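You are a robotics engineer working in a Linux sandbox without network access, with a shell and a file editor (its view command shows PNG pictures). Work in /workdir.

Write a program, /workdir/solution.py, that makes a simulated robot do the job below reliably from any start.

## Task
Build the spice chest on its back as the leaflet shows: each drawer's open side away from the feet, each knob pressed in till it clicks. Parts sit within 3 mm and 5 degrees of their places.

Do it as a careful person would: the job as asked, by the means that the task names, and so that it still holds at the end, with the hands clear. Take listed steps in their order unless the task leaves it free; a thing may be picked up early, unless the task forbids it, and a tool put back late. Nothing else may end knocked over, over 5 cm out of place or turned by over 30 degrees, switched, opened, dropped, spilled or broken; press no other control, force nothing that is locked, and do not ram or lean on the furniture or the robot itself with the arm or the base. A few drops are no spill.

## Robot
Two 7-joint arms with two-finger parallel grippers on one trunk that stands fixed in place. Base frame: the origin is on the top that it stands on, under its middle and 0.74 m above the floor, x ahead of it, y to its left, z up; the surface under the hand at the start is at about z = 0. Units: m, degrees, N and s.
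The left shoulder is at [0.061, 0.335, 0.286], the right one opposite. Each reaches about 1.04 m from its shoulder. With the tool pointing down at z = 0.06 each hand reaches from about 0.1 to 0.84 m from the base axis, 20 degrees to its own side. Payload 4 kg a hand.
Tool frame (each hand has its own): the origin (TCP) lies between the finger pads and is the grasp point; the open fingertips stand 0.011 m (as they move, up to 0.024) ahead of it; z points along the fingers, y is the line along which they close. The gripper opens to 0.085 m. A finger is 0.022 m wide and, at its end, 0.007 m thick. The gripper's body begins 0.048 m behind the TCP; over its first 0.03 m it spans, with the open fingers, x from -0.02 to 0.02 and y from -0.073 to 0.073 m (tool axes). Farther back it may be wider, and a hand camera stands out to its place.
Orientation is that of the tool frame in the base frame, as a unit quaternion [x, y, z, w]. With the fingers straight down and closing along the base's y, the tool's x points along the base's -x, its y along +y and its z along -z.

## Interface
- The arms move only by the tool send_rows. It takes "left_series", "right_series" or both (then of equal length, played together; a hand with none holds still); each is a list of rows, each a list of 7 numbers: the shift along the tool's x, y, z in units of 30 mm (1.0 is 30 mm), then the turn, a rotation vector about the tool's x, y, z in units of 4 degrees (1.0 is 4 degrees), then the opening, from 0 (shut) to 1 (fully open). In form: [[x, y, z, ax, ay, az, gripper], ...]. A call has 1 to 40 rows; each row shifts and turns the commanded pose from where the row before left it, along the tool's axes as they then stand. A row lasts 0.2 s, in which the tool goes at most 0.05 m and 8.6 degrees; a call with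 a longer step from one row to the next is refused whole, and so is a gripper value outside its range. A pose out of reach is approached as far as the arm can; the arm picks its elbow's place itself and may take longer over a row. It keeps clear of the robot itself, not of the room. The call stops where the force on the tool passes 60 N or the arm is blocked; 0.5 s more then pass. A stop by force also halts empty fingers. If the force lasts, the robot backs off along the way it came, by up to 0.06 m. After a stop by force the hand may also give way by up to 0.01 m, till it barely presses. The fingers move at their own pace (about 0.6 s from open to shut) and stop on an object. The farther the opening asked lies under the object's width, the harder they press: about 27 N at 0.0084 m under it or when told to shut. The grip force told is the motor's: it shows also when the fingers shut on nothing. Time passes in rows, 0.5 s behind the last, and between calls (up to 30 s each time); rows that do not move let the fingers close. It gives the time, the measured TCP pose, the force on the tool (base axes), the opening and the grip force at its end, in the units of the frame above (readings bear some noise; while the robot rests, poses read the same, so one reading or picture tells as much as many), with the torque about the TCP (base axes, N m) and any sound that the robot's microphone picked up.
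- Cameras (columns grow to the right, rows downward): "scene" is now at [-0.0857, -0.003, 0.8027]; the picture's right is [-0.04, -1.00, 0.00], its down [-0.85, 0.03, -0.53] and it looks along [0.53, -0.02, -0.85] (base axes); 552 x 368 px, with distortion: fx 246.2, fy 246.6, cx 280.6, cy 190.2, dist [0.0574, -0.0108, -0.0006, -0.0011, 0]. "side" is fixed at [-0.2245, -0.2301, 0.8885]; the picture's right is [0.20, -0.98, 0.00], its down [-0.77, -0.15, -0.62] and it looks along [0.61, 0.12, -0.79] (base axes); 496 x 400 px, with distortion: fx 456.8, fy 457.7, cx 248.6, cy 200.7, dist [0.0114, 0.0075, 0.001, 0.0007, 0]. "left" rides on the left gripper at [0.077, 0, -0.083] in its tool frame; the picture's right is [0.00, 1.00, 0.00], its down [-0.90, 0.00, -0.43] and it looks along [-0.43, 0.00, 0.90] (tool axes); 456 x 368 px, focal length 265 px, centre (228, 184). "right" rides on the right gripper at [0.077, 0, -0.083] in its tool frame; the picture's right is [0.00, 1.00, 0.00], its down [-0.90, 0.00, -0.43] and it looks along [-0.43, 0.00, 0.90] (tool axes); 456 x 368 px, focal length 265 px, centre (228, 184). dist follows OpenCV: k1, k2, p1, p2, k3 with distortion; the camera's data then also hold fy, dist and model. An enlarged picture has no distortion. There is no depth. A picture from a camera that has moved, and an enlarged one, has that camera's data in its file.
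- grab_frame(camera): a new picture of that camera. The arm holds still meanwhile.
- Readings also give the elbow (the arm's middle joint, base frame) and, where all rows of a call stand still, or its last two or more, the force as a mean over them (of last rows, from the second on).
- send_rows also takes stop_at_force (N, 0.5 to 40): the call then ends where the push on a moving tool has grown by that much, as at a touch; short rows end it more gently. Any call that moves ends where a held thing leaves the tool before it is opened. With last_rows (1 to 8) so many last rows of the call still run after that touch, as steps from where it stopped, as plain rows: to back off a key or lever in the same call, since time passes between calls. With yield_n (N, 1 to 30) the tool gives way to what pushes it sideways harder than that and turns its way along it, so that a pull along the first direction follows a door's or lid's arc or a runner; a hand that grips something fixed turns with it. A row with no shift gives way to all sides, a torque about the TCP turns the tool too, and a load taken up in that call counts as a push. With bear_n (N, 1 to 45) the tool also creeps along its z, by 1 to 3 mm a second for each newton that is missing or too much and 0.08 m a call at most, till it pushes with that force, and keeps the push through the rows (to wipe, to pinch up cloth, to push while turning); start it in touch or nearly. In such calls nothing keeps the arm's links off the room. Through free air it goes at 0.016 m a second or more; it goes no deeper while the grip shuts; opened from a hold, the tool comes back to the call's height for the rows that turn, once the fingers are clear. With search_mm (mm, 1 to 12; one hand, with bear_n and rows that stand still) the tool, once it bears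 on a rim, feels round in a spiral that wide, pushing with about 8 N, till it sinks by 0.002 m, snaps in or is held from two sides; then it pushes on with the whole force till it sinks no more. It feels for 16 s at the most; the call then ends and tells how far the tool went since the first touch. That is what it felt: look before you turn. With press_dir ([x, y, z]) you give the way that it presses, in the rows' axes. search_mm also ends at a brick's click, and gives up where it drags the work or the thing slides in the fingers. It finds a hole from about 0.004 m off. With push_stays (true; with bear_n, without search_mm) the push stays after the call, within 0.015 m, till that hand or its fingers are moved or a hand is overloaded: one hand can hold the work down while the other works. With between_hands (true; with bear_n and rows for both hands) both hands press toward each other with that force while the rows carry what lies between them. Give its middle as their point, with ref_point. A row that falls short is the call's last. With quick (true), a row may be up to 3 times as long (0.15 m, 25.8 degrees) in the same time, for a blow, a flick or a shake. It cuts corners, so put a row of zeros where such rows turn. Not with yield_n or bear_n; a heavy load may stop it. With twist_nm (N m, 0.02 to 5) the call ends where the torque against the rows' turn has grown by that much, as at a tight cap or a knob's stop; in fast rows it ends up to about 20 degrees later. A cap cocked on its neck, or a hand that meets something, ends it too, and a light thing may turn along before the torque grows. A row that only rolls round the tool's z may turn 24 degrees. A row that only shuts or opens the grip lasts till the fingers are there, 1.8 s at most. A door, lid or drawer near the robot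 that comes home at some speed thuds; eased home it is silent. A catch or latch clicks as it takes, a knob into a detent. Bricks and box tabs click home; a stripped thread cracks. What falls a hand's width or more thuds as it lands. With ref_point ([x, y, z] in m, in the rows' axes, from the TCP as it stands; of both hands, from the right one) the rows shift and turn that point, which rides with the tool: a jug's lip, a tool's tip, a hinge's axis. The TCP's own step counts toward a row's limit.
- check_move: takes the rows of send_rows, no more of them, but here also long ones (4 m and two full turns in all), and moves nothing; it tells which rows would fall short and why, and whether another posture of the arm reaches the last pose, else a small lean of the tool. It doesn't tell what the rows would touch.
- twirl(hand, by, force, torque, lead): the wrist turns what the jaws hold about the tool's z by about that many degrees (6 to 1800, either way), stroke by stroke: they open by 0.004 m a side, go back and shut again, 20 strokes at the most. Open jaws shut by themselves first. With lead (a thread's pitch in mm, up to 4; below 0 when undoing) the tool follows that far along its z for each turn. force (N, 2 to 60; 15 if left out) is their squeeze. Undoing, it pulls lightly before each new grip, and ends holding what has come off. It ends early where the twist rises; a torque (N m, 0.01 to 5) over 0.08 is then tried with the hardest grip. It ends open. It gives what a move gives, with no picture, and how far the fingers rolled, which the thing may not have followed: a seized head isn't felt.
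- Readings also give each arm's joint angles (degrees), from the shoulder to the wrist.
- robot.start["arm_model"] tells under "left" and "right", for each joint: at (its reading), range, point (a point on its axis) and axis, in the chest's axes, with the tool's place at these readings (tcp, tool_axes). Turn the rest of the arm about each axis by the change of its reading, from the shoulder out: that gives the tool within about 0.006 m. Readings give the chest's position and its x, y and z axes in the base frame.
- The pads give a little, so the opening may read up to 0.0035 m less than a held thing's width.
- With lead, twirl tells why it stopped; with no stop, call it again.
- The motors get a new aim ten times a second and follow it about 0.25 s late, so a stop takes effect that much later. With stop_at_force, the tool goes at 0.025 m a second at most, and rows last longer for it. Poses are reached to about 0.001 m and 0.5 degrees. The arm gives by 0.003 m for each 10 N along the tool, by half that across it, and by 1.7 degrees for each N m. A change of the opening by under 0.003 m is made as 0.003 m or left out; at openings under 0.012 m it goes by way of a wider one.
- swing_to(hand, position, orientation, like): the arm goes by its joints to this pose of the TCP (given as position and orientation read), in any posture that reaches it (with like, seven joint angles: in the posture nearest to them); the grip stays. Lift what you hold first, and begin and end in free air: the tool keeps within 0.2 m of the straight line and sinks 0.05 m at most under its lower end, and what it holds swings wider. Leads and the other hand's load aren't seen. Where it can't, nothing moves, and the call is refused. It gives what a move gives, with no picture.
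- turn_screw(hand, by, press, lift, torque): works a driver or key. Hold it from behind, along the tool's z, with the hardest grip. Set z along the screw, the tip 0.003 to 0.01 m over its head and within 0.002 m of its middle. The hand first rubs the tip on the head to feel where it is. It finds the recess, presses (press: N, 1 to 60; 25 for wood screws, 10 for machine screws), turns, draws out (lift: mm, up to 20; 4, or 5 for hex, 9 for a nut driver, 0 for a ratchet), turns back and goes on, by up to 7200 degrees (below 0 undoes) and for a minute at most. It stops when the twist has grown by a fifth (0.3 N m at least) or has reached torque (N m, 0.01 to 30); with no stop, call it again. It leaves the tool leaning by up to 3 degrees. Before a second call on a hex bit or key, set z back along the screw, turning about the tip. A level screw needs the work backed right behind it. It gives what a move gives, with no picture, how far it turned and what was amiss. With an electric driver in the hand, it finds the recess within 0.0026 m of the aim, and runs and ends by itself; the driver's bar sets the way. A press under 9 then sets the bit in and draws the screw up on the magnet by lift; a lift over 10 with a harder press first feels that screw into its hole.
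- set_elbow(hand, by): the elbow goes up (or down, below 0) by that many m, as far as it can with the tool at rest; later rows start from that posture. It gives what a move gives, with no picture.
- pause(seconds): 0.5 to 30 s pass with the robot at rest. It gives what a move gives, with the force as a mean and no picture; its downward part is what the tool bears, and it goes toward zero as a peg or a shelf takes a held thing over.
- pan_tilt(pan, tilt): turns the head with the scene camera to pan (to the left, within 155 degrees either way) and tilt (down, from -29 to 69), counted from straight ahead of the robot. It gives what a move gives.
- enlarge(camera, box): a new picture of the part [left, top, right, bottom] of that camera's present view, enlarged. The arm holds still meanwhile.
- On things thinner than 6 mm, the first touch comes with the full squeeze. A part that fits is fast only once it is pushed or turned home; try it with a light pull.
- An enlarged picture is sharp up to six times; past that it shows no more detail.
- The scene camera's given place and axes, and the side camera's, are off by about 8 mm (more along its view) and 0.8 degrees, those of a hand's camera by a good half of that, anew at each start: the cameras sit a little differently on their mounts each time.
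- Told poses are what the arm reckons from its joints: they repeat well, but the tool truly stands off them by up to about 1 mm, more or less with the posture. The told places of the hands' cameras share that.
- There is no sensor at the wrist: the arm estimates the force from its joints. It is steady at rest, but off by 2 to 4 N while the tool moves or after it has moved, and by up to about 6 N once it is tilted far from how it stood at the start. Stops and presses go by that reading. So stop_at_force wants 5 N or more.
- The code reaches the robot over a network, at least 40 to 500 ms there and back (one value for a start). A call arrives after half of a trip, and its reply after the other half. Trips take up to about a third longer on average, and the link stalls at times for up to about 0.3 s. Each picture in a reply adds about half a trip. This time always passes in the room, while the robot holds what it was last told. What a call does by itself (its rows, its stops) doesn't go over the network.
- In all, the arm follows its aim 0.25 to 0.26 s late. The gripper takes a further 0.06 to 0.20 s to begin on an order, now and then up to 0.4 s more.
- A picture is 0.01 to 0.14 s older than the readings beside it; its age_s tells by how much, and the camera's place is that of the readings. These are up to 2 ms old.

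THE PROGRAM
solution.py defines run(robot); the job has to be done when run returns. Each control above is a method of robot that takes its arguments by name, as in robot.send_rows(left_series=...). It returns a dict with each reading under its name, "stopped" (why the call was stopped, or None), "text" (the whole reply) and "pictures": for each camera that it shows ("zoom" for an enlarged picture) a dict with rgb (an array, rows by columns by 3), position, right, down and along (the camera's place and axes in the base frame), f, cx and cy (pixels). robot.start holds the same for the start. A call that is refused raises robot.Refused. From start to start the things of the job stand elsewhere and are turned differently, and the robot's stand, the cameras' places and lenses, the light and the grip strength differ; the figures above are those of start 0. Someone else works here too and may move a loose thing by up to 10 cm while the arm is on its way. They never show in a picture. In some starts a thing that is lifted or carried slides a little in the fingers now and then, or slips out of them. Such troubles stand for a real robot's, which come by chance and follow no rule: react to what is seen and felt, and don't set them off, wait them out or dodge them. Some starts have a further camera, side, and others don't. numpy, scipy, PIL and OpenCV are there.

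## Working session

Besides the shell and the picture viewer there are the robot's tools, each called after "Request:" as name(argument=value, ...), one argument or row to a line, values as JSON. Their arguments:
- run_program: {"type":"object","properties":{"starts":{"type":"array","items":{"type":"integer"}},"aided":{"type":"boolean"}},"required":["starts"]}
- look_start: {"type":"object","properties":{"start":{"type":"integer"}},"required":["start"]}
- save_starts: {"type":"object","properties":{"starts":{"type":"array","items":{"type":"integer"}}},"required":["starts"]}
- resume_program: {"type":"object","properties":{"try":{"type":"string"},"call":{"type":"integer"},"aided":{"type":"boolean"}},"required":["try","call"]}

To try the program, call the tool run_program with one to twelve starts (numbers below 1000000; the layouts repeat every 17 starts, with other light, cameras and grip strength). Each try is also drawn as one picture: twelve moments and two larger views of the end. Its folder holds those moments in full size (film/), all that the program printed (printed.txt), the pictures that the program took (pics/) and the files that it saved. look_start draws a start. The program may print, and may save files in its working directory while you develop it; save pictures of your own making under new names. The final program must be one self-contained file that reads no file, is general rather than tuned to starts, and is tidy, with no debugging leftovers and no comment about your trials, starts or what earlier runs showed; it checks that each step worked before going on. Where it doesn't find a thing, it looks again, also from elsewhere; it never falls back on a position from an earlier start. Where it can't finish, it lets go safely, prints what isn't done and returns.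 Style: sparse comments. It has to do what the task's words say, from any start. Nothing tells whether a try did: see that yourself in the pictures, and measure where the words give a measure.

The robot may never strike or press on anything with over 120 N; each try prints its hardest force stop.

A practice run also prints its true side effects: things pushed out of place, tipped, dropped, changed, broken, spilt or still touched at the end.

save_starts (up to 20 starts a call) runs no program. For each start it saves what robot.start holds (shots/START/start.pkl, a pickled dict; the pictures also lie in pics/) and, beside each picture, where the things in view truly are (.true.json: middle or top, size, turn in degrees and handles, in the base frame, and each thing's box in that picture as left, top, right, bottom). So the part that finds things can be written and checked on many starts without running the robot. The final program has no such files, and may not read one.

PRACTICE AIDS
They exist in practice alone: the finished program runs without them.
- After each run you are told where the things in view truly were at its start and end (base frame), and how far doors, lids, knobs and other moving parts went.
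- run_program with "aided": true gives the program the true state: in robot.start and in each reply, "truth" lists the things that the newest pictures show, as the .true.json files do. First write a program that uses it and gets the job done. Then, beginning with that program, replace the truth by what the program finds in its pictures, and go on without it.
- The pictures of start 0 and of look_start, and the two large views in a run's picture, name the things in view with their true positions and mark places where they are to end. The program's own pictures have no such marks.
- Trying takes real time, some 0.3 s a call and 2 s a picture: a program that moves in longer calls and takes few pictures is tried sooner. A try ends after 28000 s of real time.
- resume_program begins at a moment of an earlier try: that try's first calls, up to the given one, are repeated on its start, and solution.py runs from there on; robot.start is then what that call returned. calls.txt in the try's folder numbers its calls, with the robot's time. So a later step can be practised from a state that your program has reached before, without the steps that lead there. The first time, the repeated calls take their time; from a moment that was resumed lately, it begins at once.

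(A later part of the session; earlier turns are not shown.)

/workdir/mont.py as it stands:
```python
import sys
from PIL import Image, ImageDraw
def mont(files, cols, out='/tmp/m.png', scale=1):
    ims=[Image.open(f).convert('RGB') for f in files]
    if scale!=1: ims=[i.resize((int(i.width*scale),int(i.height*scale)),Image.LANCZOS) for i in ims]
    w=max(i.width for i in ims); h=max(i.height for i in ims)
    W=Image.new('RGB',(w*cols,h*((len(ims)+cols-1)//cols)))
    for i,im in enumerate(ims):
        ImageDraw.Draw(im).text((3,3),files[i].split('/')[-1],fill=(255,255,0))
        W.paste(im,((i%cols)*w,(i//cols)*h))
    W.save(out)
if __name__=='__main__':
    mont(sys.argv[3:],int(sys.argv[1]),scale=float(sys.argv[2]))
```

```bash
cd /workdir && cat src/g_survey.py
```

```text
# ---------------------------------------------------------------- finding the kit

QUARTERS = [Box.between((x0, y0, 0), (x1, y1, 0.09)).corners()
            for x0, x1 in ((-0.1, 0.42), (0.36, 0.95)) for y0, y1 in ((-0.45, 0.12), (0.06, 0.66))]
LOOKOUTS = [(0, -0.12), (0, 0.12), (0.2, 0.25), (0.2, -0.22), (0.15, 0.55), (0.45, 0.45), (0.45, 0.15), (0.45, -0.12),
            (0.4, -0.42), (0.75, -0.25), (0.8, 0.05), (0.72, 0.35), (0.22, 0), (0.1, -0.52), (-0.08, 0.5)]


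class Surveyor(Rig):
    def begin(self):
        """Finds the carcass and the leaflet, and learns how the cameras sit on their mounts."""
        for arm in self.arms:
            self.park(arm)
        pan = self.robot.start['head pan, tilt'][0]
        for aside, tilt in ((0, 56), (-15, 52), (15, 60)):
            self.call('pan_tilt', pan=pan + aside, tilt=tilt)
            self.call('pause', seconds=0.5)
            whole = self.look('scene')
            whole.camera.learn_tint([whole])
            easel = find_easel(whole)
            chest, share = find_carcass(whole, Plan(cell=0.004))
            if easel is not None and share > 0.6:
                break
        else:
            raise Trouble('the carcass or the leaflet is not to be seen')
        close = self.look('scene', CARCASS.bounds.moved(chest).corners(0.02))
        chest = orient_carcass([chest], close)[0]
        self.easel, self.chest = Thing(EASEL, easel), Thing(CARCASS, levelled(chest))
        self.things, self.lost, self.unknown = [self.easel, self.chest], [], [ANYTHING]
        views = [self.look('scene', corners) for corners in QUARTERS]
        for arm in self.arms[::-1]:
            views += self.circle(arm)
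            for x, y in ((0.65, 0.13), (0.25, 0.15), (0.25, 0.45)) if arm.side > 0 else ((0.65, -0.12), (0.25, -0.2)):
                views += self.overlook((x, y, 0), 0.45, [arm])
        calibrate(self.chest.T, [close], chest, FIXED)
        self.easel.T = fit(EASEL, levelled(easel), views, reach=0.012, doubt=(0.01, 0.01, 0.001, 0.005, 0.005, 0.03))[0]
        return views

    def circle(self, arm):
        """Calibrates the hand's camera on the carcass, with the hand turned, leant and set off in several ways."""
        target = apply(self.chest.T, (0, 0, RIM))
        ways = [(-10, 0), (20, 0.08), (-10, 0), (20, -0.08)]
        options = []
        for lean, aside in ways:
            poses = [[T @ shift(y=aside)] for T in viewpoints(target, [0.25], [lean], range(0, 360, 15))]
            options.append([Q[0] for Q in self.postures(arm, poses, FULL_OPENING) if Q is not None])
        views = []
        for spread in (2.4, 1.6):
            for own, roll in zip(options, np.linspace(-spread, spread, 4) * (1 if arm.q[6] < 0 else -1)):
                misfit = lambda q: abs(q[6] - roll) + abs(q[2]) + 0.7 * all(q is not other for other in own)
                self.travel(arm, min(sum(options, []), key=misfit))
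                views.append(self.look(arm.name, CARCASS.bounds.moved(self.chest.T).corners(0.025)))
            T = calibrate(self.chest.T, views, self.chest.T)
            if T is not None:
                self.chest.T = T
                views[0].camera.learn_tint(views, self.boxes())
                return views
        raise Trouble(f'the {arm.name} camera does not make out the carcass')

    def overlook(self, target, distance, arms=None):
        poses = viewpoints(target, [distance], [0, 15, 30, 45])
        arm = self.visit(poses, arms, penalties=np.repeat([0, 1, 2, 4], len(poses) // 4))
        return [self.look(arm.name)] if arm else []

    def face(self, thing, sides, height, steep, distance=0.23, arms=None, axis=1):
        """Brings a hand's camera before a long face of an upright thing, or an end; returns its arm, or None."""
        T, (a, b) = thing.T @ spin('z', 90 * axis - 90), thing.shape.half[[1 - axis, axis]]
        boxes, poses, penalties = self.boxes(thing), [], []
        for holder in self.arms:
            if holder.held:
                boxes += [Box(shift(*sphere[:3]), [0.75 * sphere[3]] * 3) for sphere in holder.spheres(holder.q, False)]
        for side, lean, turn in itertools.product(sides, (steep, steep - 10, steep + 15, 8 - steep), range(-45, 46, 15)):
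            probes = apply(T, [(x * min(a, 0.03), side * b, height) for x in (-1, 1)])
            pose, = viewpoints(probes.mean(0), [distance], [lean], [heading(T[:3, 0]) - 90 * side * np.sign(lean) + turn])
            if not any(box.hides(apply(pose, CAMERA[:3, 3]), probes).any() for box in boxes):
                poses.append(pose)
                penalties.append(abs(turn) / 20 + (lean != steep))
        return self.visit(poses, arms, penalties=penalties)

    def close_up(self, arm, thing):
        return self.look(arm.name, thing.shape.bounds.moved(thing.T).corners(0.012))

    def loose(self, *shapes):
        return [thing for thing in self.things if thing.shape in shapes and thing.seat is None]

    def fitted(self, *shapes):
        return [thing for thing in self.things if thing.shape in shapes and thing.seat is not None]

    def filled(self, shape, seat):
        return any(norm((thing.seat - seat)[:3, 3]) < 0.01 for thing in self.fitted(shape))

    def notice(self, views):
        """Takes note of the drawers and knobs in the views that are not yet known."""
        if sum(thing.shape in DRAWERS for thing in self.things) < 5:
            self.things += find_drawers(views, self.boxes(), Plan(cell=0.002))
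        self.notice_knobs(views)

    def notice_block(self, views, centre, radius=0.25):
        old = self.loose(BLOCK)
        plan = Plan(np.r_[centre[:2] - radius, centre[:2] + radius])
        block, share = find_green(BLOCK, views, self.boxes(*old), plan)
        self.log('block', share, block and block.middle * 1000)
        if share > (0.6 if old else 0):
            self.things = [thing for thing in self.things if thing not in old] + [block]

    def notice_knobs(self, views):
        self.things += find_knobs(views, self.boxes())[:self.missing(KNOB)]

    def missing(self, shape):
        return max(KIT[shape] - sum(thing.shape is shape for thing in self.things), 0)

    def surround(self, centre, count=5):
        """Pictures of a place from sides that lie far apart."""
        target = np.r_[centre[:2], 0.05]
        poses = viewpoints(target, [0.31], (0, 22, -22, 40, -35))
        poses = [T for T in poses if not any(box.hides(apply(T, CAMERA[:3, 3]), target) for box in self.easel.boxes())]
        ways, sights = self.vantages(poses, None, FULL_OPENING), np.array([T[:3, :3] @ SIGHT for T in poses])
        novelty, views = 1 + 3 * (-sights[:, 2] - 1), []
        for n in range(count * bool(ways)):
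            i, arm, q = max(ways, key=lambda way: 9 * novelty[way[0]] - self.toil(*way[1:]))
            novelty = np.minimum(novelty if n else 0.8, norm(sights - sights[i], axis=1))
            with contextlib.suppress(NoWay):
                self.travel(arm, q, FULL_OPENING)
                views.append(self.look(arm.name))
        return views

    def place_chest(self, T):
        self.chest.T = T
        for thing in self.things:
            if thing.seat is not None:
                thing.T = T @ thing.seat

    def retrace(self, thing, views):
        """Measures a known thing anew, and forgets a part that is gone."""
        shape, boxes = thing.shape, self.boxes(thing)
        if shape is CARCASS:
            boxes = self.boxes(thing, *[part for part in self.things if part.seat is not None])
        if emptiness(shape, thing.T, views, boxes)[1] < 0.6:
            return
        if shape is RACK:
            boards = [board for board in self.loose(*BOARDS) if not board.fallen
                      and RACK.bounds.moved(thing.T).distance(board.T[:3, 3]) < 0]
            T, share = roam(shape, thing.T, views, self.boxes(thing, *boards))
            for each in boards + [thing] if share > 0.5 else ():
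                each.T = T @ inv(thing.T) @ each.T
        elif shape is CARCASS:
            T, share = roam(shape, levelled(thing.T), views, boxes)
            self.place_chest(T if share > 0.5 else thing.T)
        else:
            T, share = (fit(shape, thing.T, views, boxes, 0.004, FREE, slack=0.001) if thing.fallen
                        else settle(shape, thing.T, views, boxes, 0.012))
            thing.T = T if share > 0.5 else thing.T
            if emptiness(shape, thing.T, views, boxes)[0] > 0.12 or share < 0.25:
                self.forget(thing)
        self.log('retrace', shape.name, share, thing in self.things)

    def seek(self, shape, views, centre):
        """Searches the views for a board or drawer that may have fallen in any way."""
        boxes = self.boxes()
        seats = [self.chest.T @ seat for each, seat in STEPS if each is shape and not self.filled(shape, seat)]
        seats = [T for T in seats if norm(T[:2, 3] - centre[:2]) < 0.1]
        for T in seats:
            if find_seated(shape, T, views, boxes):
                return self.things.append(Thing(shape, T))
        poses = search(shape, views, self.things, centre, [raised(T, z) for T in seats for z in (0, 0.03, 0.06)])
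        T, _ = polish(shape, [upward(shape, T, views, boxes) for T in poses[:3]], views, boxes)
        steps = [shift(*axis * step) for axis in np.eye(3)[::2] for step in (-0.014, -0.007, 0.007, 0.014)]
        T, share = polish(shape, [T] + [T @ step for step in steps], views, boxes)
        empty, seen = emptiness(shape, T, views, boxes)
        self.log('seek', shape, T, share, empty, seen)
        if share > 0.55 and empty < 0.12 and seen > 0.3 and overlap(shape, T[None], boxes)[0] > -0.015:
            self.things.append(Thing(shape, T if Thing(shape, T).fallen else levelled(T, FLOOR * (T[2, 3] > FLOOR / 2))))

    def seek_knobs(self, views, centre):
        for poses in search_knobs(views, self.boxes(), centre):
            if self.missing(KNOB):
                T, share = polish(KNOB, poses, views, self.boxes())
                self.log('seek', KNOB, T, share)
                if share > 0.72 and emptiness(KNOB, T, views, self.boxes())[1] > 1.5:
                    self.things.append(Thing(KNOB, T @ spin('z', heading(T[2, :2]))))
        self.notice_knobs(views)

    def review(self, centre, shape):
        """Looks at a place from all round for a part, and brings what is known of the things there up to date."""
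        self.unknown.append(Box(flat(*centre[:2]), (0.17, 0.17, 0.19)))
        try:
            views = self.surround(centre)
        finally:
            self.unknown.pop()
        if not views:
            return
        near = [thing for thing in self.things if thing.seat is None and thing is not self.easel
                and thing.shape.bounds.moved(thing.T).distance(np.r_[centre[:2], 0.01]) < 0.15]
        self.log('review', centre, shape.name)
        for thing in sorted(near, key=lambda each: -each.shape.half.prod() - (each.shape is RACK)):
            if thing.shape is KNOB:
                self.forget(thing)
            elif thing.shape is not BLOCK:
                self.retrace(thing, views)
        self.notice_block(views, centre)
        self.things += find_drawers(views, self.boxes(), Plan(cell=0.002)) if any(map(self.missing, DRAWERS)) else []
        for each in sorted({shape} | {thing.shape for thing in near}, key=lambda each: -norm(each.half)):
            if each is not KNOB and self.missing(each):
                self.seek(each, views, centre)
        self.seek_knobs(views, centre)
        self.recognise()

    def recognise(self):
        """A part that stands just under where a lost one was last is that one, and faces the same way."""
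        for old, thing, turn in itertools.product(list(self.lost), self.things, (0, 180)):
            T = thing.T @ spin('z', turn)
            if old in self.lost and old.shape is thing.shape and norm((old.middle - thing.middle)[:2]) < 0.015:
                if thing.shape is KNOB or gap(old.T, T)[1] < 20:
                    self.lost.remove(old)
                    thing.failures = old.failures
                    if old.known and not thing.known:
                        thing.T, thing.known = T, True
        self.lost = [thing for thing in self.lost if self.missing(thing.shape)]

    def strays(self, view, shape):
        """The places of patches in the part's colour that nothing known accounts for."""
        patches = Clues(view, shape.colour, self.things).stray.astype(np.uint8)
        _, _, stats, centres = cv2.connectedComponentsWithStats(patches)
        spots = view.onto(centres, 0.02)
        areas = stats[:, 4] * (norm(spots - view.T[:3, 3], axis=1) / view.f) ** 2 / (4 * shape.half[0] * shape.half[2])
        plausible = (areas > 0.15) & (areas < 3) & (spots[:, :2] > AREA[:2]).all(1) & (spots[:, :2] < AREA[2:]).all(1)
        return list(spots[plausible])

    def hunt(self, shape, found):
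        """Looks from one place after another till the test is met, first where such a part was last seen."""
        trail = [thing.middle for thing in self.lost[::-1] if thing.shape is shape]
        spots = sorted(LOOKOUTS, key=lambda spot: norm(spot - trail[0][:2])) if trail else LOOKOUTS
        leads, searched = trail[:2], []
        for spot in spots + [None]:
            for lead in leads:
                if not found() and all(norm((lead - other)[:2]) > 0.06 for other in searched):
                    self.review(lead, shape)
                    searched.append(lead)
            if found():
                return
            views = self.overlook((*spot, 0), 0.36) if spot else []
            self.notice(views)
            leads = [lead for view in views if (trail or shape is KNOB) and not found() for lead in self.strays(view, shape)]
        raise NotFound(f'a {shape.name} is not to be found')

    def find_rack(self, views):
        """Finds the rack and tells the boards in it."""
        rack, _ = find_green(RACK, views, self.boxes(), Plan())
        for spot in [None] * 3 + LOOKOUTS:
            views = self.overlook(rack.middle if rack else (*(spot or LOOKOUTS[-3]), 0), 0.33)
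            rack = find_green(RACK, views, self.boxes(), Plan())[0] if views else None
            if rack:
                boards, share = find_boards(rack.T, views, self.boxes() + rack.boxes())
                if share > 0.5:
                    self.things += [rack] + boards
                    return self.tell_shelves(rack.middle)
        raise Trouble('the rack with its boards is not to be found')

    def tell_shelves(self, first):
        """The shelf with a plain face has a single groove; its frame is turned to face the groove."""
        shelves = sorted(self.loose(SINGLE_SHELF, DOUBLE_SHELF), key=lambda each: norm(each.middle - first))
        for steep, shelf, side in itertools.product((24, 14), [each for each in shelves if not each.fallen], (1, -1)):
            arm = self.face(shelf, [side], 0.06, steep)
            if arm:
                view, boxes = self.close_up(arm, shelf), self.boxes(shelf)
                T, share = settle(shelf.shape, levelled(shelf.T, shelf.T[2, 3]), [view], boxes, 0.006)
                depth = grooved(Thing(shelf.shape, T), side, view, boxes)
                self.log('groove', side, share, depth)
                if share > 0.6 and depth is not None and depth < 0.08:
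                    for each in shelves:
                        each.shape, each.known = SINGLE_SHELF if each is shelf else DOUBLE_SHELF, True
                    shelf.T = T @ spin('z', 180 * (side > 0))
                    return
        raise Trouble('the shelves cannot be told apart')

    def tell_drawer(self, drawer):
        """Checks the drawer's kind and turns its frame to face the open side."""
        base = self.busy.base - drawer.middle
        first = 1 if drawer.T[:3, 1] @ base > 0 else -1
        for steep, side in itertools.product((32, 50), (first, -first)):
            arm = self.face(drawer, [side], 0.04, steep)
            if arm:
                view, boxes = self.close_up(arm, drawer), self.boxes(drawer)
                kinds = [LONG_DRAWER] if drawer.shape is LONG_DRAWER else [DEEP_DRAWER, SHALLOW_DRAWER]
                fits = [(*settle(shape, levelled(drawer.T), [view], boxes), shape) for shape in kinds]
                T, share, shape = max(fits, key=lambda each: each[1])
                if share < 0.7:
                    self.forget(drawer)
                    raise Trouble(f'a {shape.name} is not where it was')
                drawer.shape, drawer.T = shape, T
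                depth = hollow(drawer, side, view, boxes)
                self.log('hollow', shape.name, side, share, depth)
                if depth is not None and not 0.06 < depth < 0.15:
                    drawer.T, drawer.known = T @ spin('z', 180 * ((side > 0) != (depth > 0.1))), True
                    return
        raise Trouble(f'the open side of a {drawer.shape.name} is not to be seen')

    def take_stock(self):
        views = self.begin()
        self.things += find_drawers(views, self.boxes(), Plan(cell=0.002))
        self.notice_block(views, np.array([0.4, 0.1]), 0.7)
        self.find_rack(views)
        spot = (self.loose(BLOCK) or self.loose(RACK))[0].middle
        close = self.surround(spot, 2)
        self.notice_block(close, spot)
        views += close
        self.notice_knobs(views)
        self.hunt(DEEP_DRAWER, lambda: len(self.loose(*DRAWERS)) >= 5)
        self.unknown = []
        corners = np.vstack([box.corners() for box in self.boxes()] + [arm.base for arm in self.arms])
        self.ground = cv2.convexHull(corners[corners[:, 2] < 0.01, :2].astype(np.float32))
```

```bash
cd /workdir && P=runs/043_start500004/pics; python3 mont.py 4 0.8 $P/681_zoom.png $P/685_zoom.png $P/708_zoom.png $P/748_zoom.png $P/777_zoom.png $P/810_zoom.png $P/842_zoom.png $P/873_zoom.png $P/905_zoom.png $P/936_zoom.png $P/967_zoom.png $P/997_zoom.png; ls $P | grep png | awk -F_ '$1>700 && $1<790' | tr '\n' ' '
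```

```text
708_zoom.png 717_right.png 720_right.png 722_right.png 731_left.png 739_left.png 748_zoom.png 754_left.png 757_left.png 759_left.png 766_left.png 770_left.png 777_zoom.png 788_left.png 
```

View /tmp/m.png

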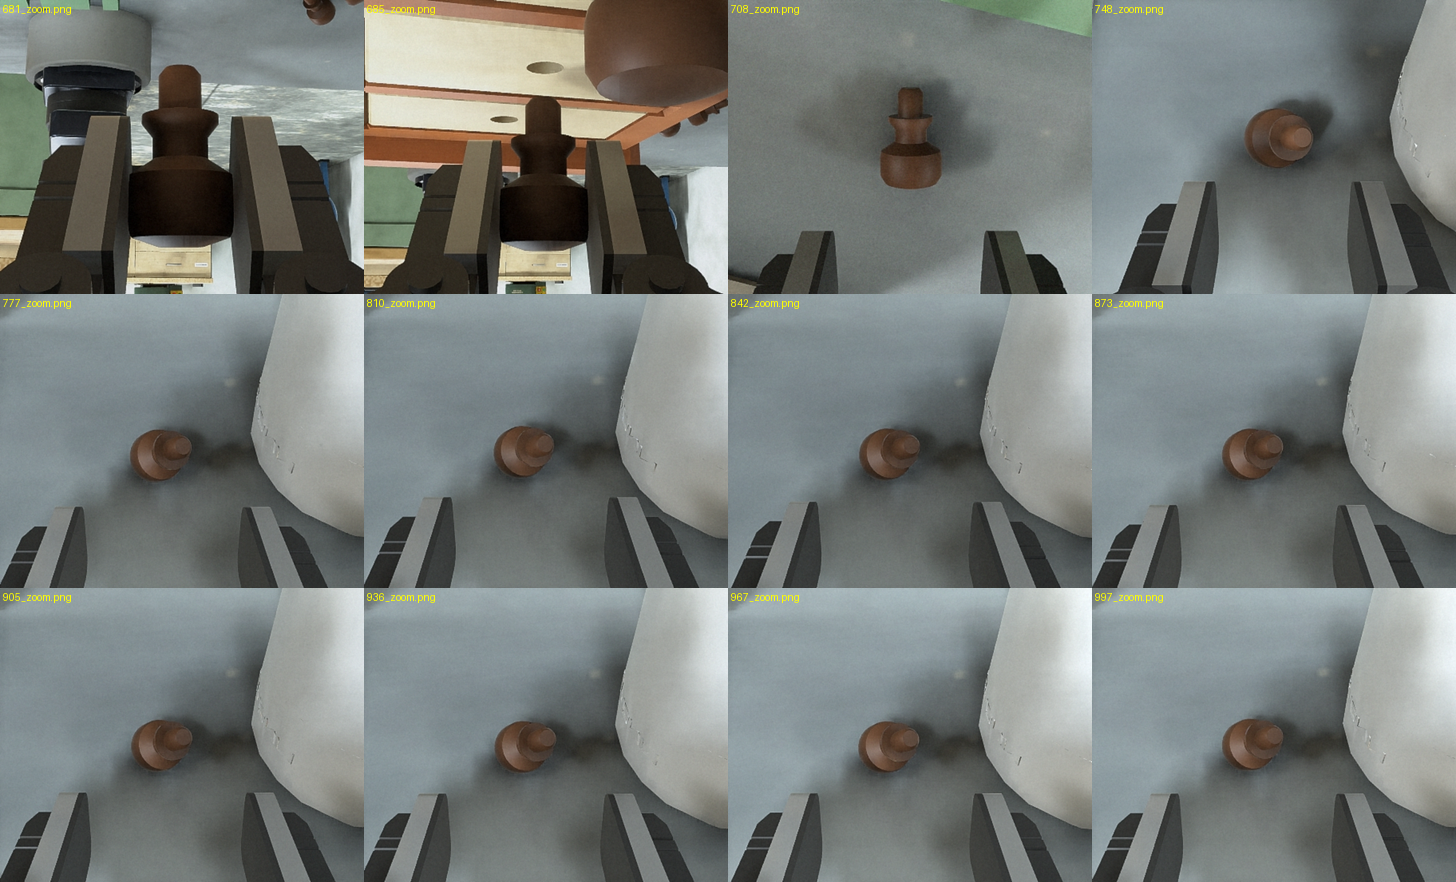

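```bash
cd /workdir && cat > solution.py <<'E'
def run(robot):
    print(robot.start['text'])
    print(robot.start['stopped'])
    robot.grab_frame(camera='left'); robot.grab_frame(camera='scene')
E
cat src/e_rig.py
```

```text
# ---------------------------------------------------------------- moving and looking

SWIVELS = np.radians((0, 35, -35))
SIGHT = np.array([-np.sin(np.radians(17.6)), 0, np.cos(np.radians(17.6))])
TALLEST = 0.094
ANYTHING = Box.between((-0.5, -0.9, 0), (1.2, 0.9, TALLEST))


def viewpoints(target, distances, leans, yaws=range(0, 360, 30)):
    """Tool poses whose camera sees the target along yaw, the sight line leaning from plumb by lean."""
    return [shift(*target) @ facing(yaw, lean - 17.6) @ shift(*-(CAMERA[:3, 3] + SIGHT * distance))
            for distance in distances for lean in leans for yaw in yaws]


def effort(q0, q1):
    return norm((q1 - q0) * (1, 1, 1, 1, 1, 1, 0.5))


def strain(q):
    """How awkward a posture is: a swivelled elbow, a straight or much turned wrist, a stretched arm."""
    return abs(q[2]) + max(abs(q[4]) - 0.8, 0) + 4 * max(0.55 - q[5], 0) + 2 * max(0.5 - q[3], 0) + max(abs(q[0]) - 2, 0)


class Rig:
    """The robot among the things that it knows of."""

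    def __init__(self, robot):
        self.robot = robot
        self.arms = [Arm(name, robot.start) for name in ('left', 'right')]
        self.cameras = {name: Camera(name, robot.start['pictures'][name]) for name in ('left', 'right', 'scene')}
        self.things, self.lost, self.doubted = [], [], []
        self.unknown = [Box.between((0.1, -0.8, 0), (1.2, 0.9, 0.28))]
        self.busy = self.arms[0]
        self.heard = ''

    def call(self, control, **arguments):
        try:
            reply = getattr(self.robot, control)(**arguments)
        except self.robot.Refused as refusal:
            raise NoWay(f'the robot refused: {refusal}') from None
        self.heard += str(reply.get('heard', ''))
        for arm in self.arms:
            arm.read(reply)
        for arm in self.arms:
            if arm.held:
                arm.held.T = arm.T @ arm.hold
                told = arm.name + '_series' in arguments and 'left the tool' in (reply['stopped'] or '')
                if told or arm.opening < 0.004:
                    thing, arm.held, arm.aim = arm.held, None, arm.T
                    self.forget(thing)
                    raise Trouble(f'a {thing.shape.name} slipped out of the {arm.name} hand')
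        return reply

    def forget(self, thing):
        self.things.remove(thing)
        self.lost.append(thing)

    def other(self, arm):
        return self.arms[arm is self.arms[0]]

    def boxes(self, *left_out):
        left_out += tuple(arm.held for arm in self.arms)
        return [box for thing in self.things if thing not in left_out for box in thing.boxes()]

    def follow(self, arm, poses, rest=0, **options):
        """Sends the tool through the poses, and returns the reply."""
        poses = list(poses)
        poses += (poses[-1:] or [arm.aim]) * rest
        while poses:
            rows, poses = [], line(arm.aim, poses[0], 0.045, 8.3) + poses[1:]
            for T in poses[:40]:
                step = untwist(inv(arm.aim) @ T)
                rows.append(np.r_[step[:3] / 0.03, np.degrees(step[3:]) / 4, arm.grip / FULL_OPENING].tolist())
                arm.aim = T
            reply = self.call('send_rows', **{arm.name + '_series': rows}, **options)
            distance, angle = gap(arm.aim, arm.T)
            astray = reply['stopped'] or distance > 0.0015 or angle > 0.8
            arm.aim = arm.T if astray else blend(arm.aim, arm.T, 0.35)
            poses = [] if reply['stopped'] else poses[40:]
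        return reply

    def move(self, arm, T):
        """A straight move through free air."""
        for _ in range(3):
            reply = self.follow(arm, line(arm.aim, T, 0.02), rest=1)
            distance, angle = gap(arm.T, T)
            if reply['stopped']:
                raise Trouble(f'the {arm.name} arm was stopped: {reply["stopped"]}')
            if distance < 0.002 and angle < 1:
                return
        if distance > 0.003 or angle > 1.5:
            raise NoWay(f'the {arm.name} arm fell short')

    def lift(self, arm, by):
        """Takes the hand straight up or, where the arm cannot do that, back along its fingers."""
        try:
            self.move(arm, raised(arm.aim, by))
        except NoWay:
            self.move(arm, arm.T @ shift(z=-HOVER))

    def centre(self, arm, T, point):
        """Moves to T, and on by the arm's least steps till this point of the tool is as near its place as can be."""
        self.move(arm, T)
        for _ in range(5):
            turn = np.degrees(Rotation.from_matrix(T[:3, :3] @ arm.T[:3, :3].T).as_rotvec())
            miss = (apply(T, point) - apply(arm.T, point)) * (1, 1, 0)
            turn, miss = np.sign(turn) * (abs(turn) > 0.38) * 0.5, np.sign(miss) * (abs(miss) > 0.00062) * 0.001
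            if not turn.any() and not miss.any():
                break
            turned = twist(np.r_[0, 0, 0, np.radians(turn)])[:3, :3] @ arm.aim[:3, :3]
            self.follow(arm, [rigid(turned, arm.aim[:3, 3] + miss * (not turn.any()))], rest=1)
        self.log('near', _, (apply(T, point) - apply(arm.T, point)) * 1000, untwist(inv(T) @ arm.T)[3:] * 57)

    def sink(self, arm, z, force, step=0.004):
        """Lowers the tool to the height z, or till it touches."""
        self.feel(arm, raised(arm.aim, z - arm.aim[2, 3]), force, step)

    def feel(self, arm, T, force=8.0, step=0.004):
        """A slow straight move that ends at a touch."""
        self.follow(arm, line(arm.aim, T, step), stop_at_force=force)

    def open(self, arm, opening):
        arm.grip = float(np.clip(opening, 0, FULL_OPENING))
        self.follow(arm, [], rest=2)

    def room(self, arm, Q, opening, left_out=(), load=None, parked=True, margin=0.0):
        """The other arm counts as parked, if so asked, unless it holds something."""
        other = self.other(arm)
        boxes = self.boxes(*left_out) + self.unknown + (other.held.boxes() if other.held else [])
        boxes += [EASEL_BERTH.moved(thing.T) for thing in self.things if thing.shape is EASEL]
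        spheres = other.spheres(other.parking if parked and not other.held else other.q)
        batches = np.array_split(Q, len(Q) // 1000 + 1)
        return np.concatenate([arm.room(batch, opening, boxes, spheres, load, margin) for batch in batches])

    def postures(self, arm, options, opening, left_out=(), load=None):
        """For each option, a list of poses: joint angles that pass through them with room, or None."""
        options = np.array(options)
        found = [None] * len(options)
        for swivel in SWIVELS:
            wanted = np.array([i for i, Q in enumerate(found) if Q is None])
            if len(wanted):
                Q, usable = arm.solve(options[wanted].reshape(-1, 4, 4), swivel)
                Q = Q.reshape(len(wanted), -1, 7)
                usable = usable.reshape(len(wanted), -1).all(1) & (abs(np.diff(Q, axis=1)) < 0.9).all((1, 2))
                if usable.any():
                    room = self.room(arm, Q[usable].reshape(-1, 7), opening, left_out, load)
                    usable[usable] = room.reshape(usable.sum(), -1).min(1) > 0
                for i, path in zip(wanted[usable], Q[usable]):
                    found[i] = path
        return found

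    def exits(self, arm, q, room):
        """Straight, free ways up from the posture q, each as its postures and their heights; the plumb one first."""
        T = arm.forward(q[None])[0][0]
        least, exits = min(room(q[None])[0], 0) - 0.001, []
        for way in [(0, 0, 1), -T[:3, 2]] + [apply(spin('z', yaw), (0.4, 0, 1)) for yaw in range(0, 360, 60)]:
            shifts = np.arange(0, 0.5, 0.0125)[:, None] * unit(np.array(way, float))
            Q, free = arm.solve([shift(*each) @ T for each in shifts], seed=q)
            count = max(np.argmin(np.r_[free & arm.allows(Q, q) & (room(Q) > least), False]), 1)
            exits.append((Q[:count], T[2, 3] + shifts[:count, 2]))
            if exits[-1][1][-1] > 0.45:
                break
        return exits

    def route(self, arm, q, opening):
        """The lowest way to the posture q: up, across by the joints, and down; as postures."""
        room = lambda Q, margin=0.0: self.room(arm, Q, opening, load=arm.load(), parked=False, margin=margin)
        ends = [self.exits(arm, each, room) for each in (arm.q, q)]
        least = min(room(np.array([arm.q, q])).min(), 0) - 0.001
        lower, upper = sorted(exits[0][1][0] for exits in ends)
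        heights = np.r_[lower, np.arange(lower + 0.03, upper, 0.04), np.arange(upper, max(upper, 0.45) + 0.06, 0.025)]
        tries = list(itertools.product((0.025, 0.008), np.outer((0, 0.25, 0.5), (0, -1, 0, 0.3, 0, 0.7, 0)), heights))
        bows = np.random.default_rng(0).normal(size=(60, 7)) * (0.6, 0.3, 0, 0.4, 0.2, 0.3, 0.4)
        for margin, bow, height in tries + list(itertools.product([0.015], bows, (0.2, 0.3, 0.42))):
            best = [max(exits, key=lambda each: min(each[1][-1], height)) for exits in ends]
            up, down = (Q[:np.searchsorted(levels, height - 1e-6) + 1] for Q, levels in best)
            share = np.linspace(0, 1, int((abs(down[-1] - up[-1]) + 2 * abs(bow)).max() / 0.03) + 2)[:, None]
            across = up[-1] * (1 - share) + down[-1] * share + np.sin(np.pi * share) * bow
            if arm.allows(across, arm.q).all() and arm.lowest(across) > TALLEST + 0.012:
                if room(across, margin).min() > least:
                    return np.vstack([up[1:], across]), down[::-1]
        return None, None

    def sweep(self, arm, Q):
        """Takes the tool along these postures, a stretch at a time; whether it kept to them."""
        poses = list(arm.forward(Q)[0])
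        rows, last = [], arm.aim
        for T, following in zip(poses, poses[1:] + [None]):
            if following is None or max(np.divide(gap(last, following), (0.03, 7))) > 1:
                rows += line(last, T, 0.04, 8)
                last = T
        for stretch in np.array_split(np.array(rows), len(rows) // 16 + 1):
            reply = self.follow(arm, stretch, rest=1)
            self.log('swept', arm, gap(arm.T, stretch[-1]), Q[-1], reply['text'], reply['stopped'])
            if reply['stopped'] and 'near the robot' not in reply['stopped']:
                raise Trouble(f'the {arm.name} arm was stopped: {reply["stopped"]}')
            if reply['stopped'] or gap(arm.T, stretch[-1])[0] > 0.008:
                return False
        return True

    def travel(self, arm, q, opening=None, alone=False):
        """Goes round all known things to the posture q; the other arm makes way first, unless it holds something."""
        if not alone and not self.other(arm).held:
            self.park(self.other(arm))
            self.busy = arm
        if opening is not None:
            arm.grip = opening
        origin, opening = arm.q, arm.opening if opening is None else opening
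        for _ in range(3):
            across, down = self.route(arm, q, opening)
            self.log('route', arm, across is not None, q)
            if across is None:
                self.back_out(arm)
            elif not self.sweep(arm, across):
                self.ease(arm)
            else:
                if abs(arm.q - down[0]).max() > np.radians(18):
                    self.straighten(arm, down[0])
                if len(down) == 1 or self.sweep(arm, down):
                    arm.origin = origin
                    return
        raise NoWay(f'the {arm.name} arm finds no way')

    def rise(self, arm, by):
        """Takes the hand up along the freest straight way."""
        height, room = arm.T[2, 3] + by, lambda Q: self.room(arm, Q, arm.opening, load=arm.load(), parked=False)
        Q, levels = max(self.exits(arm, arm.q, room), key=lambda each: min(each[1][-1], height))
        if by > 0:
            self.sweep(arm, Q[:np.searchsorted(levels, height) + 1])

    def ease(self, arm):
        """Takes the hand a little way to where the arm has most room."""
        ways = unit(np.array(list(itertools.product((0, -1, 1), repeat=3)), float))
        Q, free = arm.solve([shift(*way * step) @ arm.T for way in ways for step in (0.01, 0.025, 0.04)], seed=arm.q)
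        room = np.where(free & arm.allows(Q, arm.q), self.room(arm, Q, arm.opening, load=arm.load(), parked=False), -1)
        best = np.minimum(room, 0.05).reshape(-1, 3).sum(1).argmax()
        self.follow(arm, line(arm.aim, shift(*0.04 * ways[best]) @ arm.T), rest=1)

    def back_out(self, arm):
        """Takes an arm that is hemmed in up, or back toward where it came from."""
        if arm.T[2, 3] < 0.2:
            return self.lift(arm, 0.06)
        across, _ = self.route(arm, arm.origin, arm.opening)
        if across is None:
            return self.ease(arm)
        self.sweep(arm, across)

    def straighten(self, arm, q):
        """Brings the elbow and the wrist back to the planned posture."""
        T = arm.forward(q[None])[0][0]
        room = self.room(arm, np.linspace(arm.q, q, 9), arm.opening, load=arm.load(), parked=False)
        if room.min() > min(room[0], room[-1], 0) - 0.004:
            with contextlib.suppress(NoWay):
                self.call('swing_to', hand=arm.name, position=T[:3, 3].tolist(), like=np.degrees(q).tolist(),
                          orientation=Rotation.from_matrix(T[:3, :3]).as_quat().tolist())
                arm.aim = arm.T

    def park(self, arm):
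        if gap(arm.T, arm.forward(arm.parking[None])[0][0])[0] > 0.02:
            self.travel(arm, arm.parking, alone=True)

    def look(self, name, around=None, zoom=5.0):
        """A picture from a camera, enlarged round the given points if there are any."""
        arm = next((arm for arm in self.arms if arm.name == name), None)
        spheres = np.vstack([MAST[:12] * (1, 1, 1, 0.48)] + [each.spheres(each.q, each is not arm) for each in self.arms])
        camera = self.cameras[name]
        if around is None and arm:
            picture = self.robot.grab_frame(camera=name)['pictures'][name]
        else:
            camera.told = arm.T @ CAMERA if arm else camera.told
            picture = self.robot.enlarge(camera=name, box=camera.frame(around, zoom))['pictures']['zoom']
        return View(picture, camera, spheres, arm and arm.opening)

    def vantages(self, poses, arms, opening):
        """The ways to bring a hand to one of the poses: the pose's index, the arm and its posture."""
        return [(i, arm, Q[0]) for arm in (arms or self.arms) if len(poses) and not arm.held
                for i, Q in enumerate(self.postures(arm, [[T] for T in poses], opening)) if Q is not None]

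    def crossing(self, arm, q):
        """A cost for reaching close past the other arm's column, or behind the mast."""
        hand = arm.forward(q[None])[0][0, :2, 3]
        berth = norm(np.linspace(arm.base[:2], hand, 20) - self.other(arm).base[:2], axis=1).min()
        return 80 * max(0.2 - berth, 0) + 8 * (hand[0] < 0 and hand[1] * arm.side < 0.25)

    def toil(self, arm, q):
        return effort(arm.q, q) + 2 * strain(q) + self.crossing(arm, q) / 2 + (arm is not self.busy)

    def visit(self, poses, arms=None, opening=FULL_OPENING, penalties=None):
        """Brings a hand to the handiest of the poses; returns its arm, or None if all are out of reach."""
        penalties = np.zeros(len(poses)) if penalties is None else penalties
        choices = sorted(self.vantages(poses, arms, opening), key=lambda way: self.toil(*way[1:]) + penalties[way[0]])
        for _, arm, q in choices[:3]:
            with contextlib.suppress(NoWay):
                self.travel(arm, q, opening)
                return arm
```

Request:
resume_program(
  try="043_start500004",
  call=780,
)

```text
start 500004: the program ran to its end; ended at 1664 s after 2 calls; force stops 0; side effects: none; picture: runs/044_start500004/film.png
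truly, at the start (base frame, m): spice chest carcass middle [0.444, 0.035, 0.047], turned 84.0 degrees; single groove shelf middle [0.176, 0.049, 0.046], turned 5.0 degrees; double groove shelf middle [0.172, 0.091, 0.046], turned 5.0 degrees; wide divider middle [0.135, 0.003, 0.046], turned 5.0 degrees; narrow divider middle [0.225, 0.012, 0.046], turned 5.0 degrees; long drawer box middle [0.807, 0.195, 0.04], turned -110.0 degrees; deep drawer box middle [0.681, -0.026, 0.04], turned 61.0 degrees; deep drawer box middle [0.819, -0.051, 0.04], turned 167.0 degrees; shallow drawer box middle [0.641, 0.07, 0.04], turned -178.0 degrees; shallow drawer box middle [0.655, -0.161, 0.04], turned -10.0 degrees; turned walnut knob middle [0.327, -0.124, 0.008], turned -148.0 degrees; turned walnut knob middle [0.136, -0.179, 0.008], turned -98.0 degrees; turned walnut knob middle [0.404, -0.197, 0.008], turned -27.0 degrees; turned walnut knob middle [0.286, -0.066, 0.008], turned -134.0 degrees; turned walnut knob middle [0.222, 0.157, 0.008], turned -122.0 degrees; turned walnut knob middle [0.096, -0.159, 0.008], turned -6.0 degrees
truly, at the end (base frame, m): spice chest carcass middle [0.443, 0.036, 0.047], turned 84.0 degrees; single groove shelf middle [0.457, 0.034, 0.046], turned 84.0 degrees; double groove shelf middle [0.405, 0.04, 0.046], turned 84.0 degrees; wide divider middle [0.431, 0.037, 0.046], turned -6.0 degrees; narrow divider middle [0.383, 0.042, 0.046], turned -6.0 degrees; long drawer box middle [0.486, 0.031, 0.046], turned 84.0 degrees; deep drawer box middle [0.426, -0.006, 0.046], turned 84.0 degrees; deep drawer box middle [0.435, 0.08, 0.046], turned 84.0 degrees; shallow drawer box middle [0.379, -0.001, 0.046], turned 84.0 degrees;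 shallow drawer box middle [0.388, 0.085, 0.046], turned 84.0 degrees; turned walnut knob middle [0.482, -0.012, 0.093], turned -96.0 degrees; turned walnut knob middle [0.136, -0.179, 0.008], turned -98.0 degrees; turned walnut knob middle [0.426, -0.006, 0.093], turned -6.0 degrees; turned walnut knob middle [0.491, 0.075, 0.093], turned -5.0 degrees; turned walnut knob middle [0.144, 0.335, 0.016], turned 104.0 degrees; turned walnut knob middle [0.096, -0.159, 0.008], turned -6.0 degrees
2.20 times; it has an f, cx and cy of its own
None
```

```bash
cd /workdir && sed -n 700,800p runs/043_start500004/calls.txt | awk '{printf "%s %s %s | ", $1,$2,$4}'
```

```text
700 1473.4 grab_frame | 701 1477.1 send_rows | 702 1480.2 send_rows | 703 1483.4 send_rows | 704 1486.8 swing_to | 705 1488.4 send_rows | 706 1488.5 grab_frame | 707 1491.2 send_rows | 708 1493.3 swing_to | 709 1494.7 send_rows | 710 1494.8 grab_frame | 711 1505.9 send_rows | 712 1508.9 send_rows | 713 1511.8 send_rows | 714 1514.4 swing_to | 715 1517.8 send_rows | 716 1518.6 send_rows | 717 1518.7 enlarge | 718 1520.0 send_rows | 719 1521.0 send_rows | 720 1521.9 send_rows | 721 1523.3 send_rows | 722 1524.3 send_rows | 723 1525.5 send_rows | 724 1528.1 send_rows | 725 1532.0 send_rows | 726 1534.6 swing_to | 727 1536.1 send_rows | 728 1536.2 grab_frame | 729 1539.9 send_rows | 730 1543.0 send_rows | 731 1546.2 send_rows | 732 1547.8 send_rows | 733 1547.9 grab_frame | 734 1551.4 send_rows | 735 1554.4 send_rows | 736 1557.6 swing_to | 737 1559.4 send_rows | 738 1559.5 grab_frame | 739 1562.7 send_rows | 740 1564.5 swing_to | 741 1564.6 grab_frame | 742 1566.9 send_rows | 743 1567.0 grab_frame | 744 1581.2 send_rows | 745 1584.8 send_rows | 746 1587.5 swing_to | 747 1590.9 send_rows | 748 1591.7 send_rows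 | 749 1591.8 enlarge | 750 1593.1 send_rows | 751 1594.0 send_rows | 752 1595.2 send_rows | 753 1596.2 send_rows | 754 1597.4 send_rows | 755 1600.0 send_rows | 756 1603.9 send_rows | 757 1606.5 swing_to | 758 1608.1 send_rows | 759 1608.2 grab_frame | 760 1611.8 send_rows | 761 1615.0 send_rows | 762 1618.2 send_rows | 763 1619.8 send_rows | 764 1619.8 grab_frame | 765 1623.1 send_rows | 766 1626.0 send_rows | 767 1629.3 swing_to | 768 1631.1 send_rows | 769 1631.2 grab_frame | 770 1634.6 send_rows | 771 1636.8 swing_to | 772 1636.9 grab_frame | 773 1639.0 send_rows | 774 1639.0 grab_frame | 775 1652.8 send_rows | 776 1656.3 send_rows | 777 1659.1 swing_to | 778 1662.5 send_rows | 779 1663.2 send_rows | 780 1663.3 enlarge | 781 1664.6 send_rows | 782 1665.6 send_rows | 783 1666.9 send_rows | 784 1667.9 send_rows | 785 1669.1 send_rows | 786 1671.7 send_rows | 787 1675.6 send_rows | 788 1678.2 swing_to | 789 1679.8 send_rows | 790 1679.8 grab_frame | 791 1683.5 send_rows | 792 1686.7 send_rows | 793 1689.8 send_rows | 794 1691.4 send_rows | 795 1691.5 grab_frame | 796 1694.8 send_rows | 797 1697.8 send_rows | 798 1701.0 swing_to | 799 1702.8 send_rows | 800 1702.9 grab_frame | 
```

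Request:
resume_program(
  try="043_start500004",
  call=783,
)

```text
start 500004: the program ran to its end; ended at 1667 s after 2 calls; force stops 0; side effects: none; picture: runs/045_start500004/film.png
truly, at the start (base frame, m): spice chest carcass middle [0.444, 0.035, 0.047], turned 84.0 degrees; single groove shelf middle [0.176, 0.049, 0.046], turned 5.0 degrees; double groove shelf middle [0.172, 0.091, 0.046], turned 5.0 degrees; wide divider middle [0.135, 0.003, 0.046], turned 5.0 degrees; narrow divider middle [0.225, 0.012, 0.046], turned 5.0 degrees; long drawer box middle [0.807, 0.195, 0.04], turned -110.0 degrees; deep drawer box middle [0.681, -0.026, 0.04], turned 61.0 degrees; deep drawer box middle [0.819, -0.051, 0.04], turned 167.0 degrees; shallow drawer box middle [0.641, 0.07, 0.04], turned -178.0 degrees; shallow drawer box middle [0.655, -0.161, 0.04], turned -10.0 degrees; turned walnut knob middle [0.327, -0.124, 0.008], turned -148.0 degrees; turned walnut knob middle [0.136, -0.179, 0.008], turned -98.0 degrees; turned walnut knob middle [0.404, -0.197, 0.008], turned -27.0 degrees; turned walnut knob middle [0.286, -0.066, 0.008], turned -134.0 degrees; turned walnut knob middle [0.222, 0.157, 0.008], turned -122.0 degrees; turned walnut knob middle [0.096, -0.159, 0.008], turned -6.0 degrees
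truly, at the end (base frame, m): spice chest carcass middle [0.443, 0.036, 0.047], turned 84.0 degrees; single groove shelf middle [0.457, 0.034, 0.046], turned 84.0 degrees; double groove shelf middle [0.405, 0.04, 0.046], turned 84.0 degrees; wide divider middle [0.431, 0.037, 0.046], turned -6.0 degrees; narrow divider middle [0.383, 0.042, 0.046], turned -6.0 degrees; long drawer box middle [0.486, 0.031, 0.046], turned 84.0 degrees; deep drawer box middle [0.426, -0.006, 0.046], turned 84.0 degrees; deep drawer box middle [0.435, 0.08, 0.046], turned 84.0 degrees; shallow drawer box middle [0.379, -0.001, 0.046], turned 84.0 degrees; shallow drawer box middle [0.388, 0.085, 0.046], turned 84.0 degrees; turned walnut knob middle [0.482, -0.012, 0.093], turned -96.0 degrees; turned walnut knob middle [0.136, -0.179, 0.008], turned -98.0 degrees; turned walnut knob middle [0.426, -0.006, 0.093], turned -6.0 degrees; turned walnut knob middle [0.491, 0.075, 0.093], turned -5.0 degrees; turned walnut knob middle [0.144, 0.335, 0.016], turned 104.0 degrees; turned walnut knob middle [0.096, -0.159, 0.008], turned -6.0 degrees
clock: 1666.9
left_position: [0.148, 0.368, 0.0354]
left_orientation: [-0.568, 0.653, -0.333, -0.375]
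left_force: [-0.4, -1.6, -0.1]
left_torque: [0.13, 0.11, -0.07]
left_opening: 0.0413
left_finger_force: 0.1
left_joint angles: [-93.5, 67.2, -33.9, 126.1, 14.8, 54.0, 142.8]
left_elbow: [0.0298, 0.715, 0.452]
left hand out of reach, approached as far as the arm can: row 4 (row 4: the arm would meet the robot's body; short by 0.004 m and 0.0 degrees)
right_position: [0.1203, -0.6696, 0.3702]
right_orientation: [0.765, -0.644, -0.001, -0.002]
right_force: [2.0, 1.8, -2.4]
right_torque: [-0.13, 0.28, 0.07]
right_opening: 0.0852
right_finger_force: 0.2
right_joint angles: [-71.5, 4.2, 9.6, 90.5, -0.8, 85.5, 1.1]
right_elbow: [0.0649, -0.362, 0.7049]
left joints allow a turn about the tool's z of: [100.0, 0.0]
chest position: [0.0002, -0.0, 0.286]
chest axes: [[1.0, 0.0, 0.0], [0.0, 1.0, 0.0], [0.0, 0.0, 1.0]]
head pan, tilt: [1.9, 56.0]
None
```

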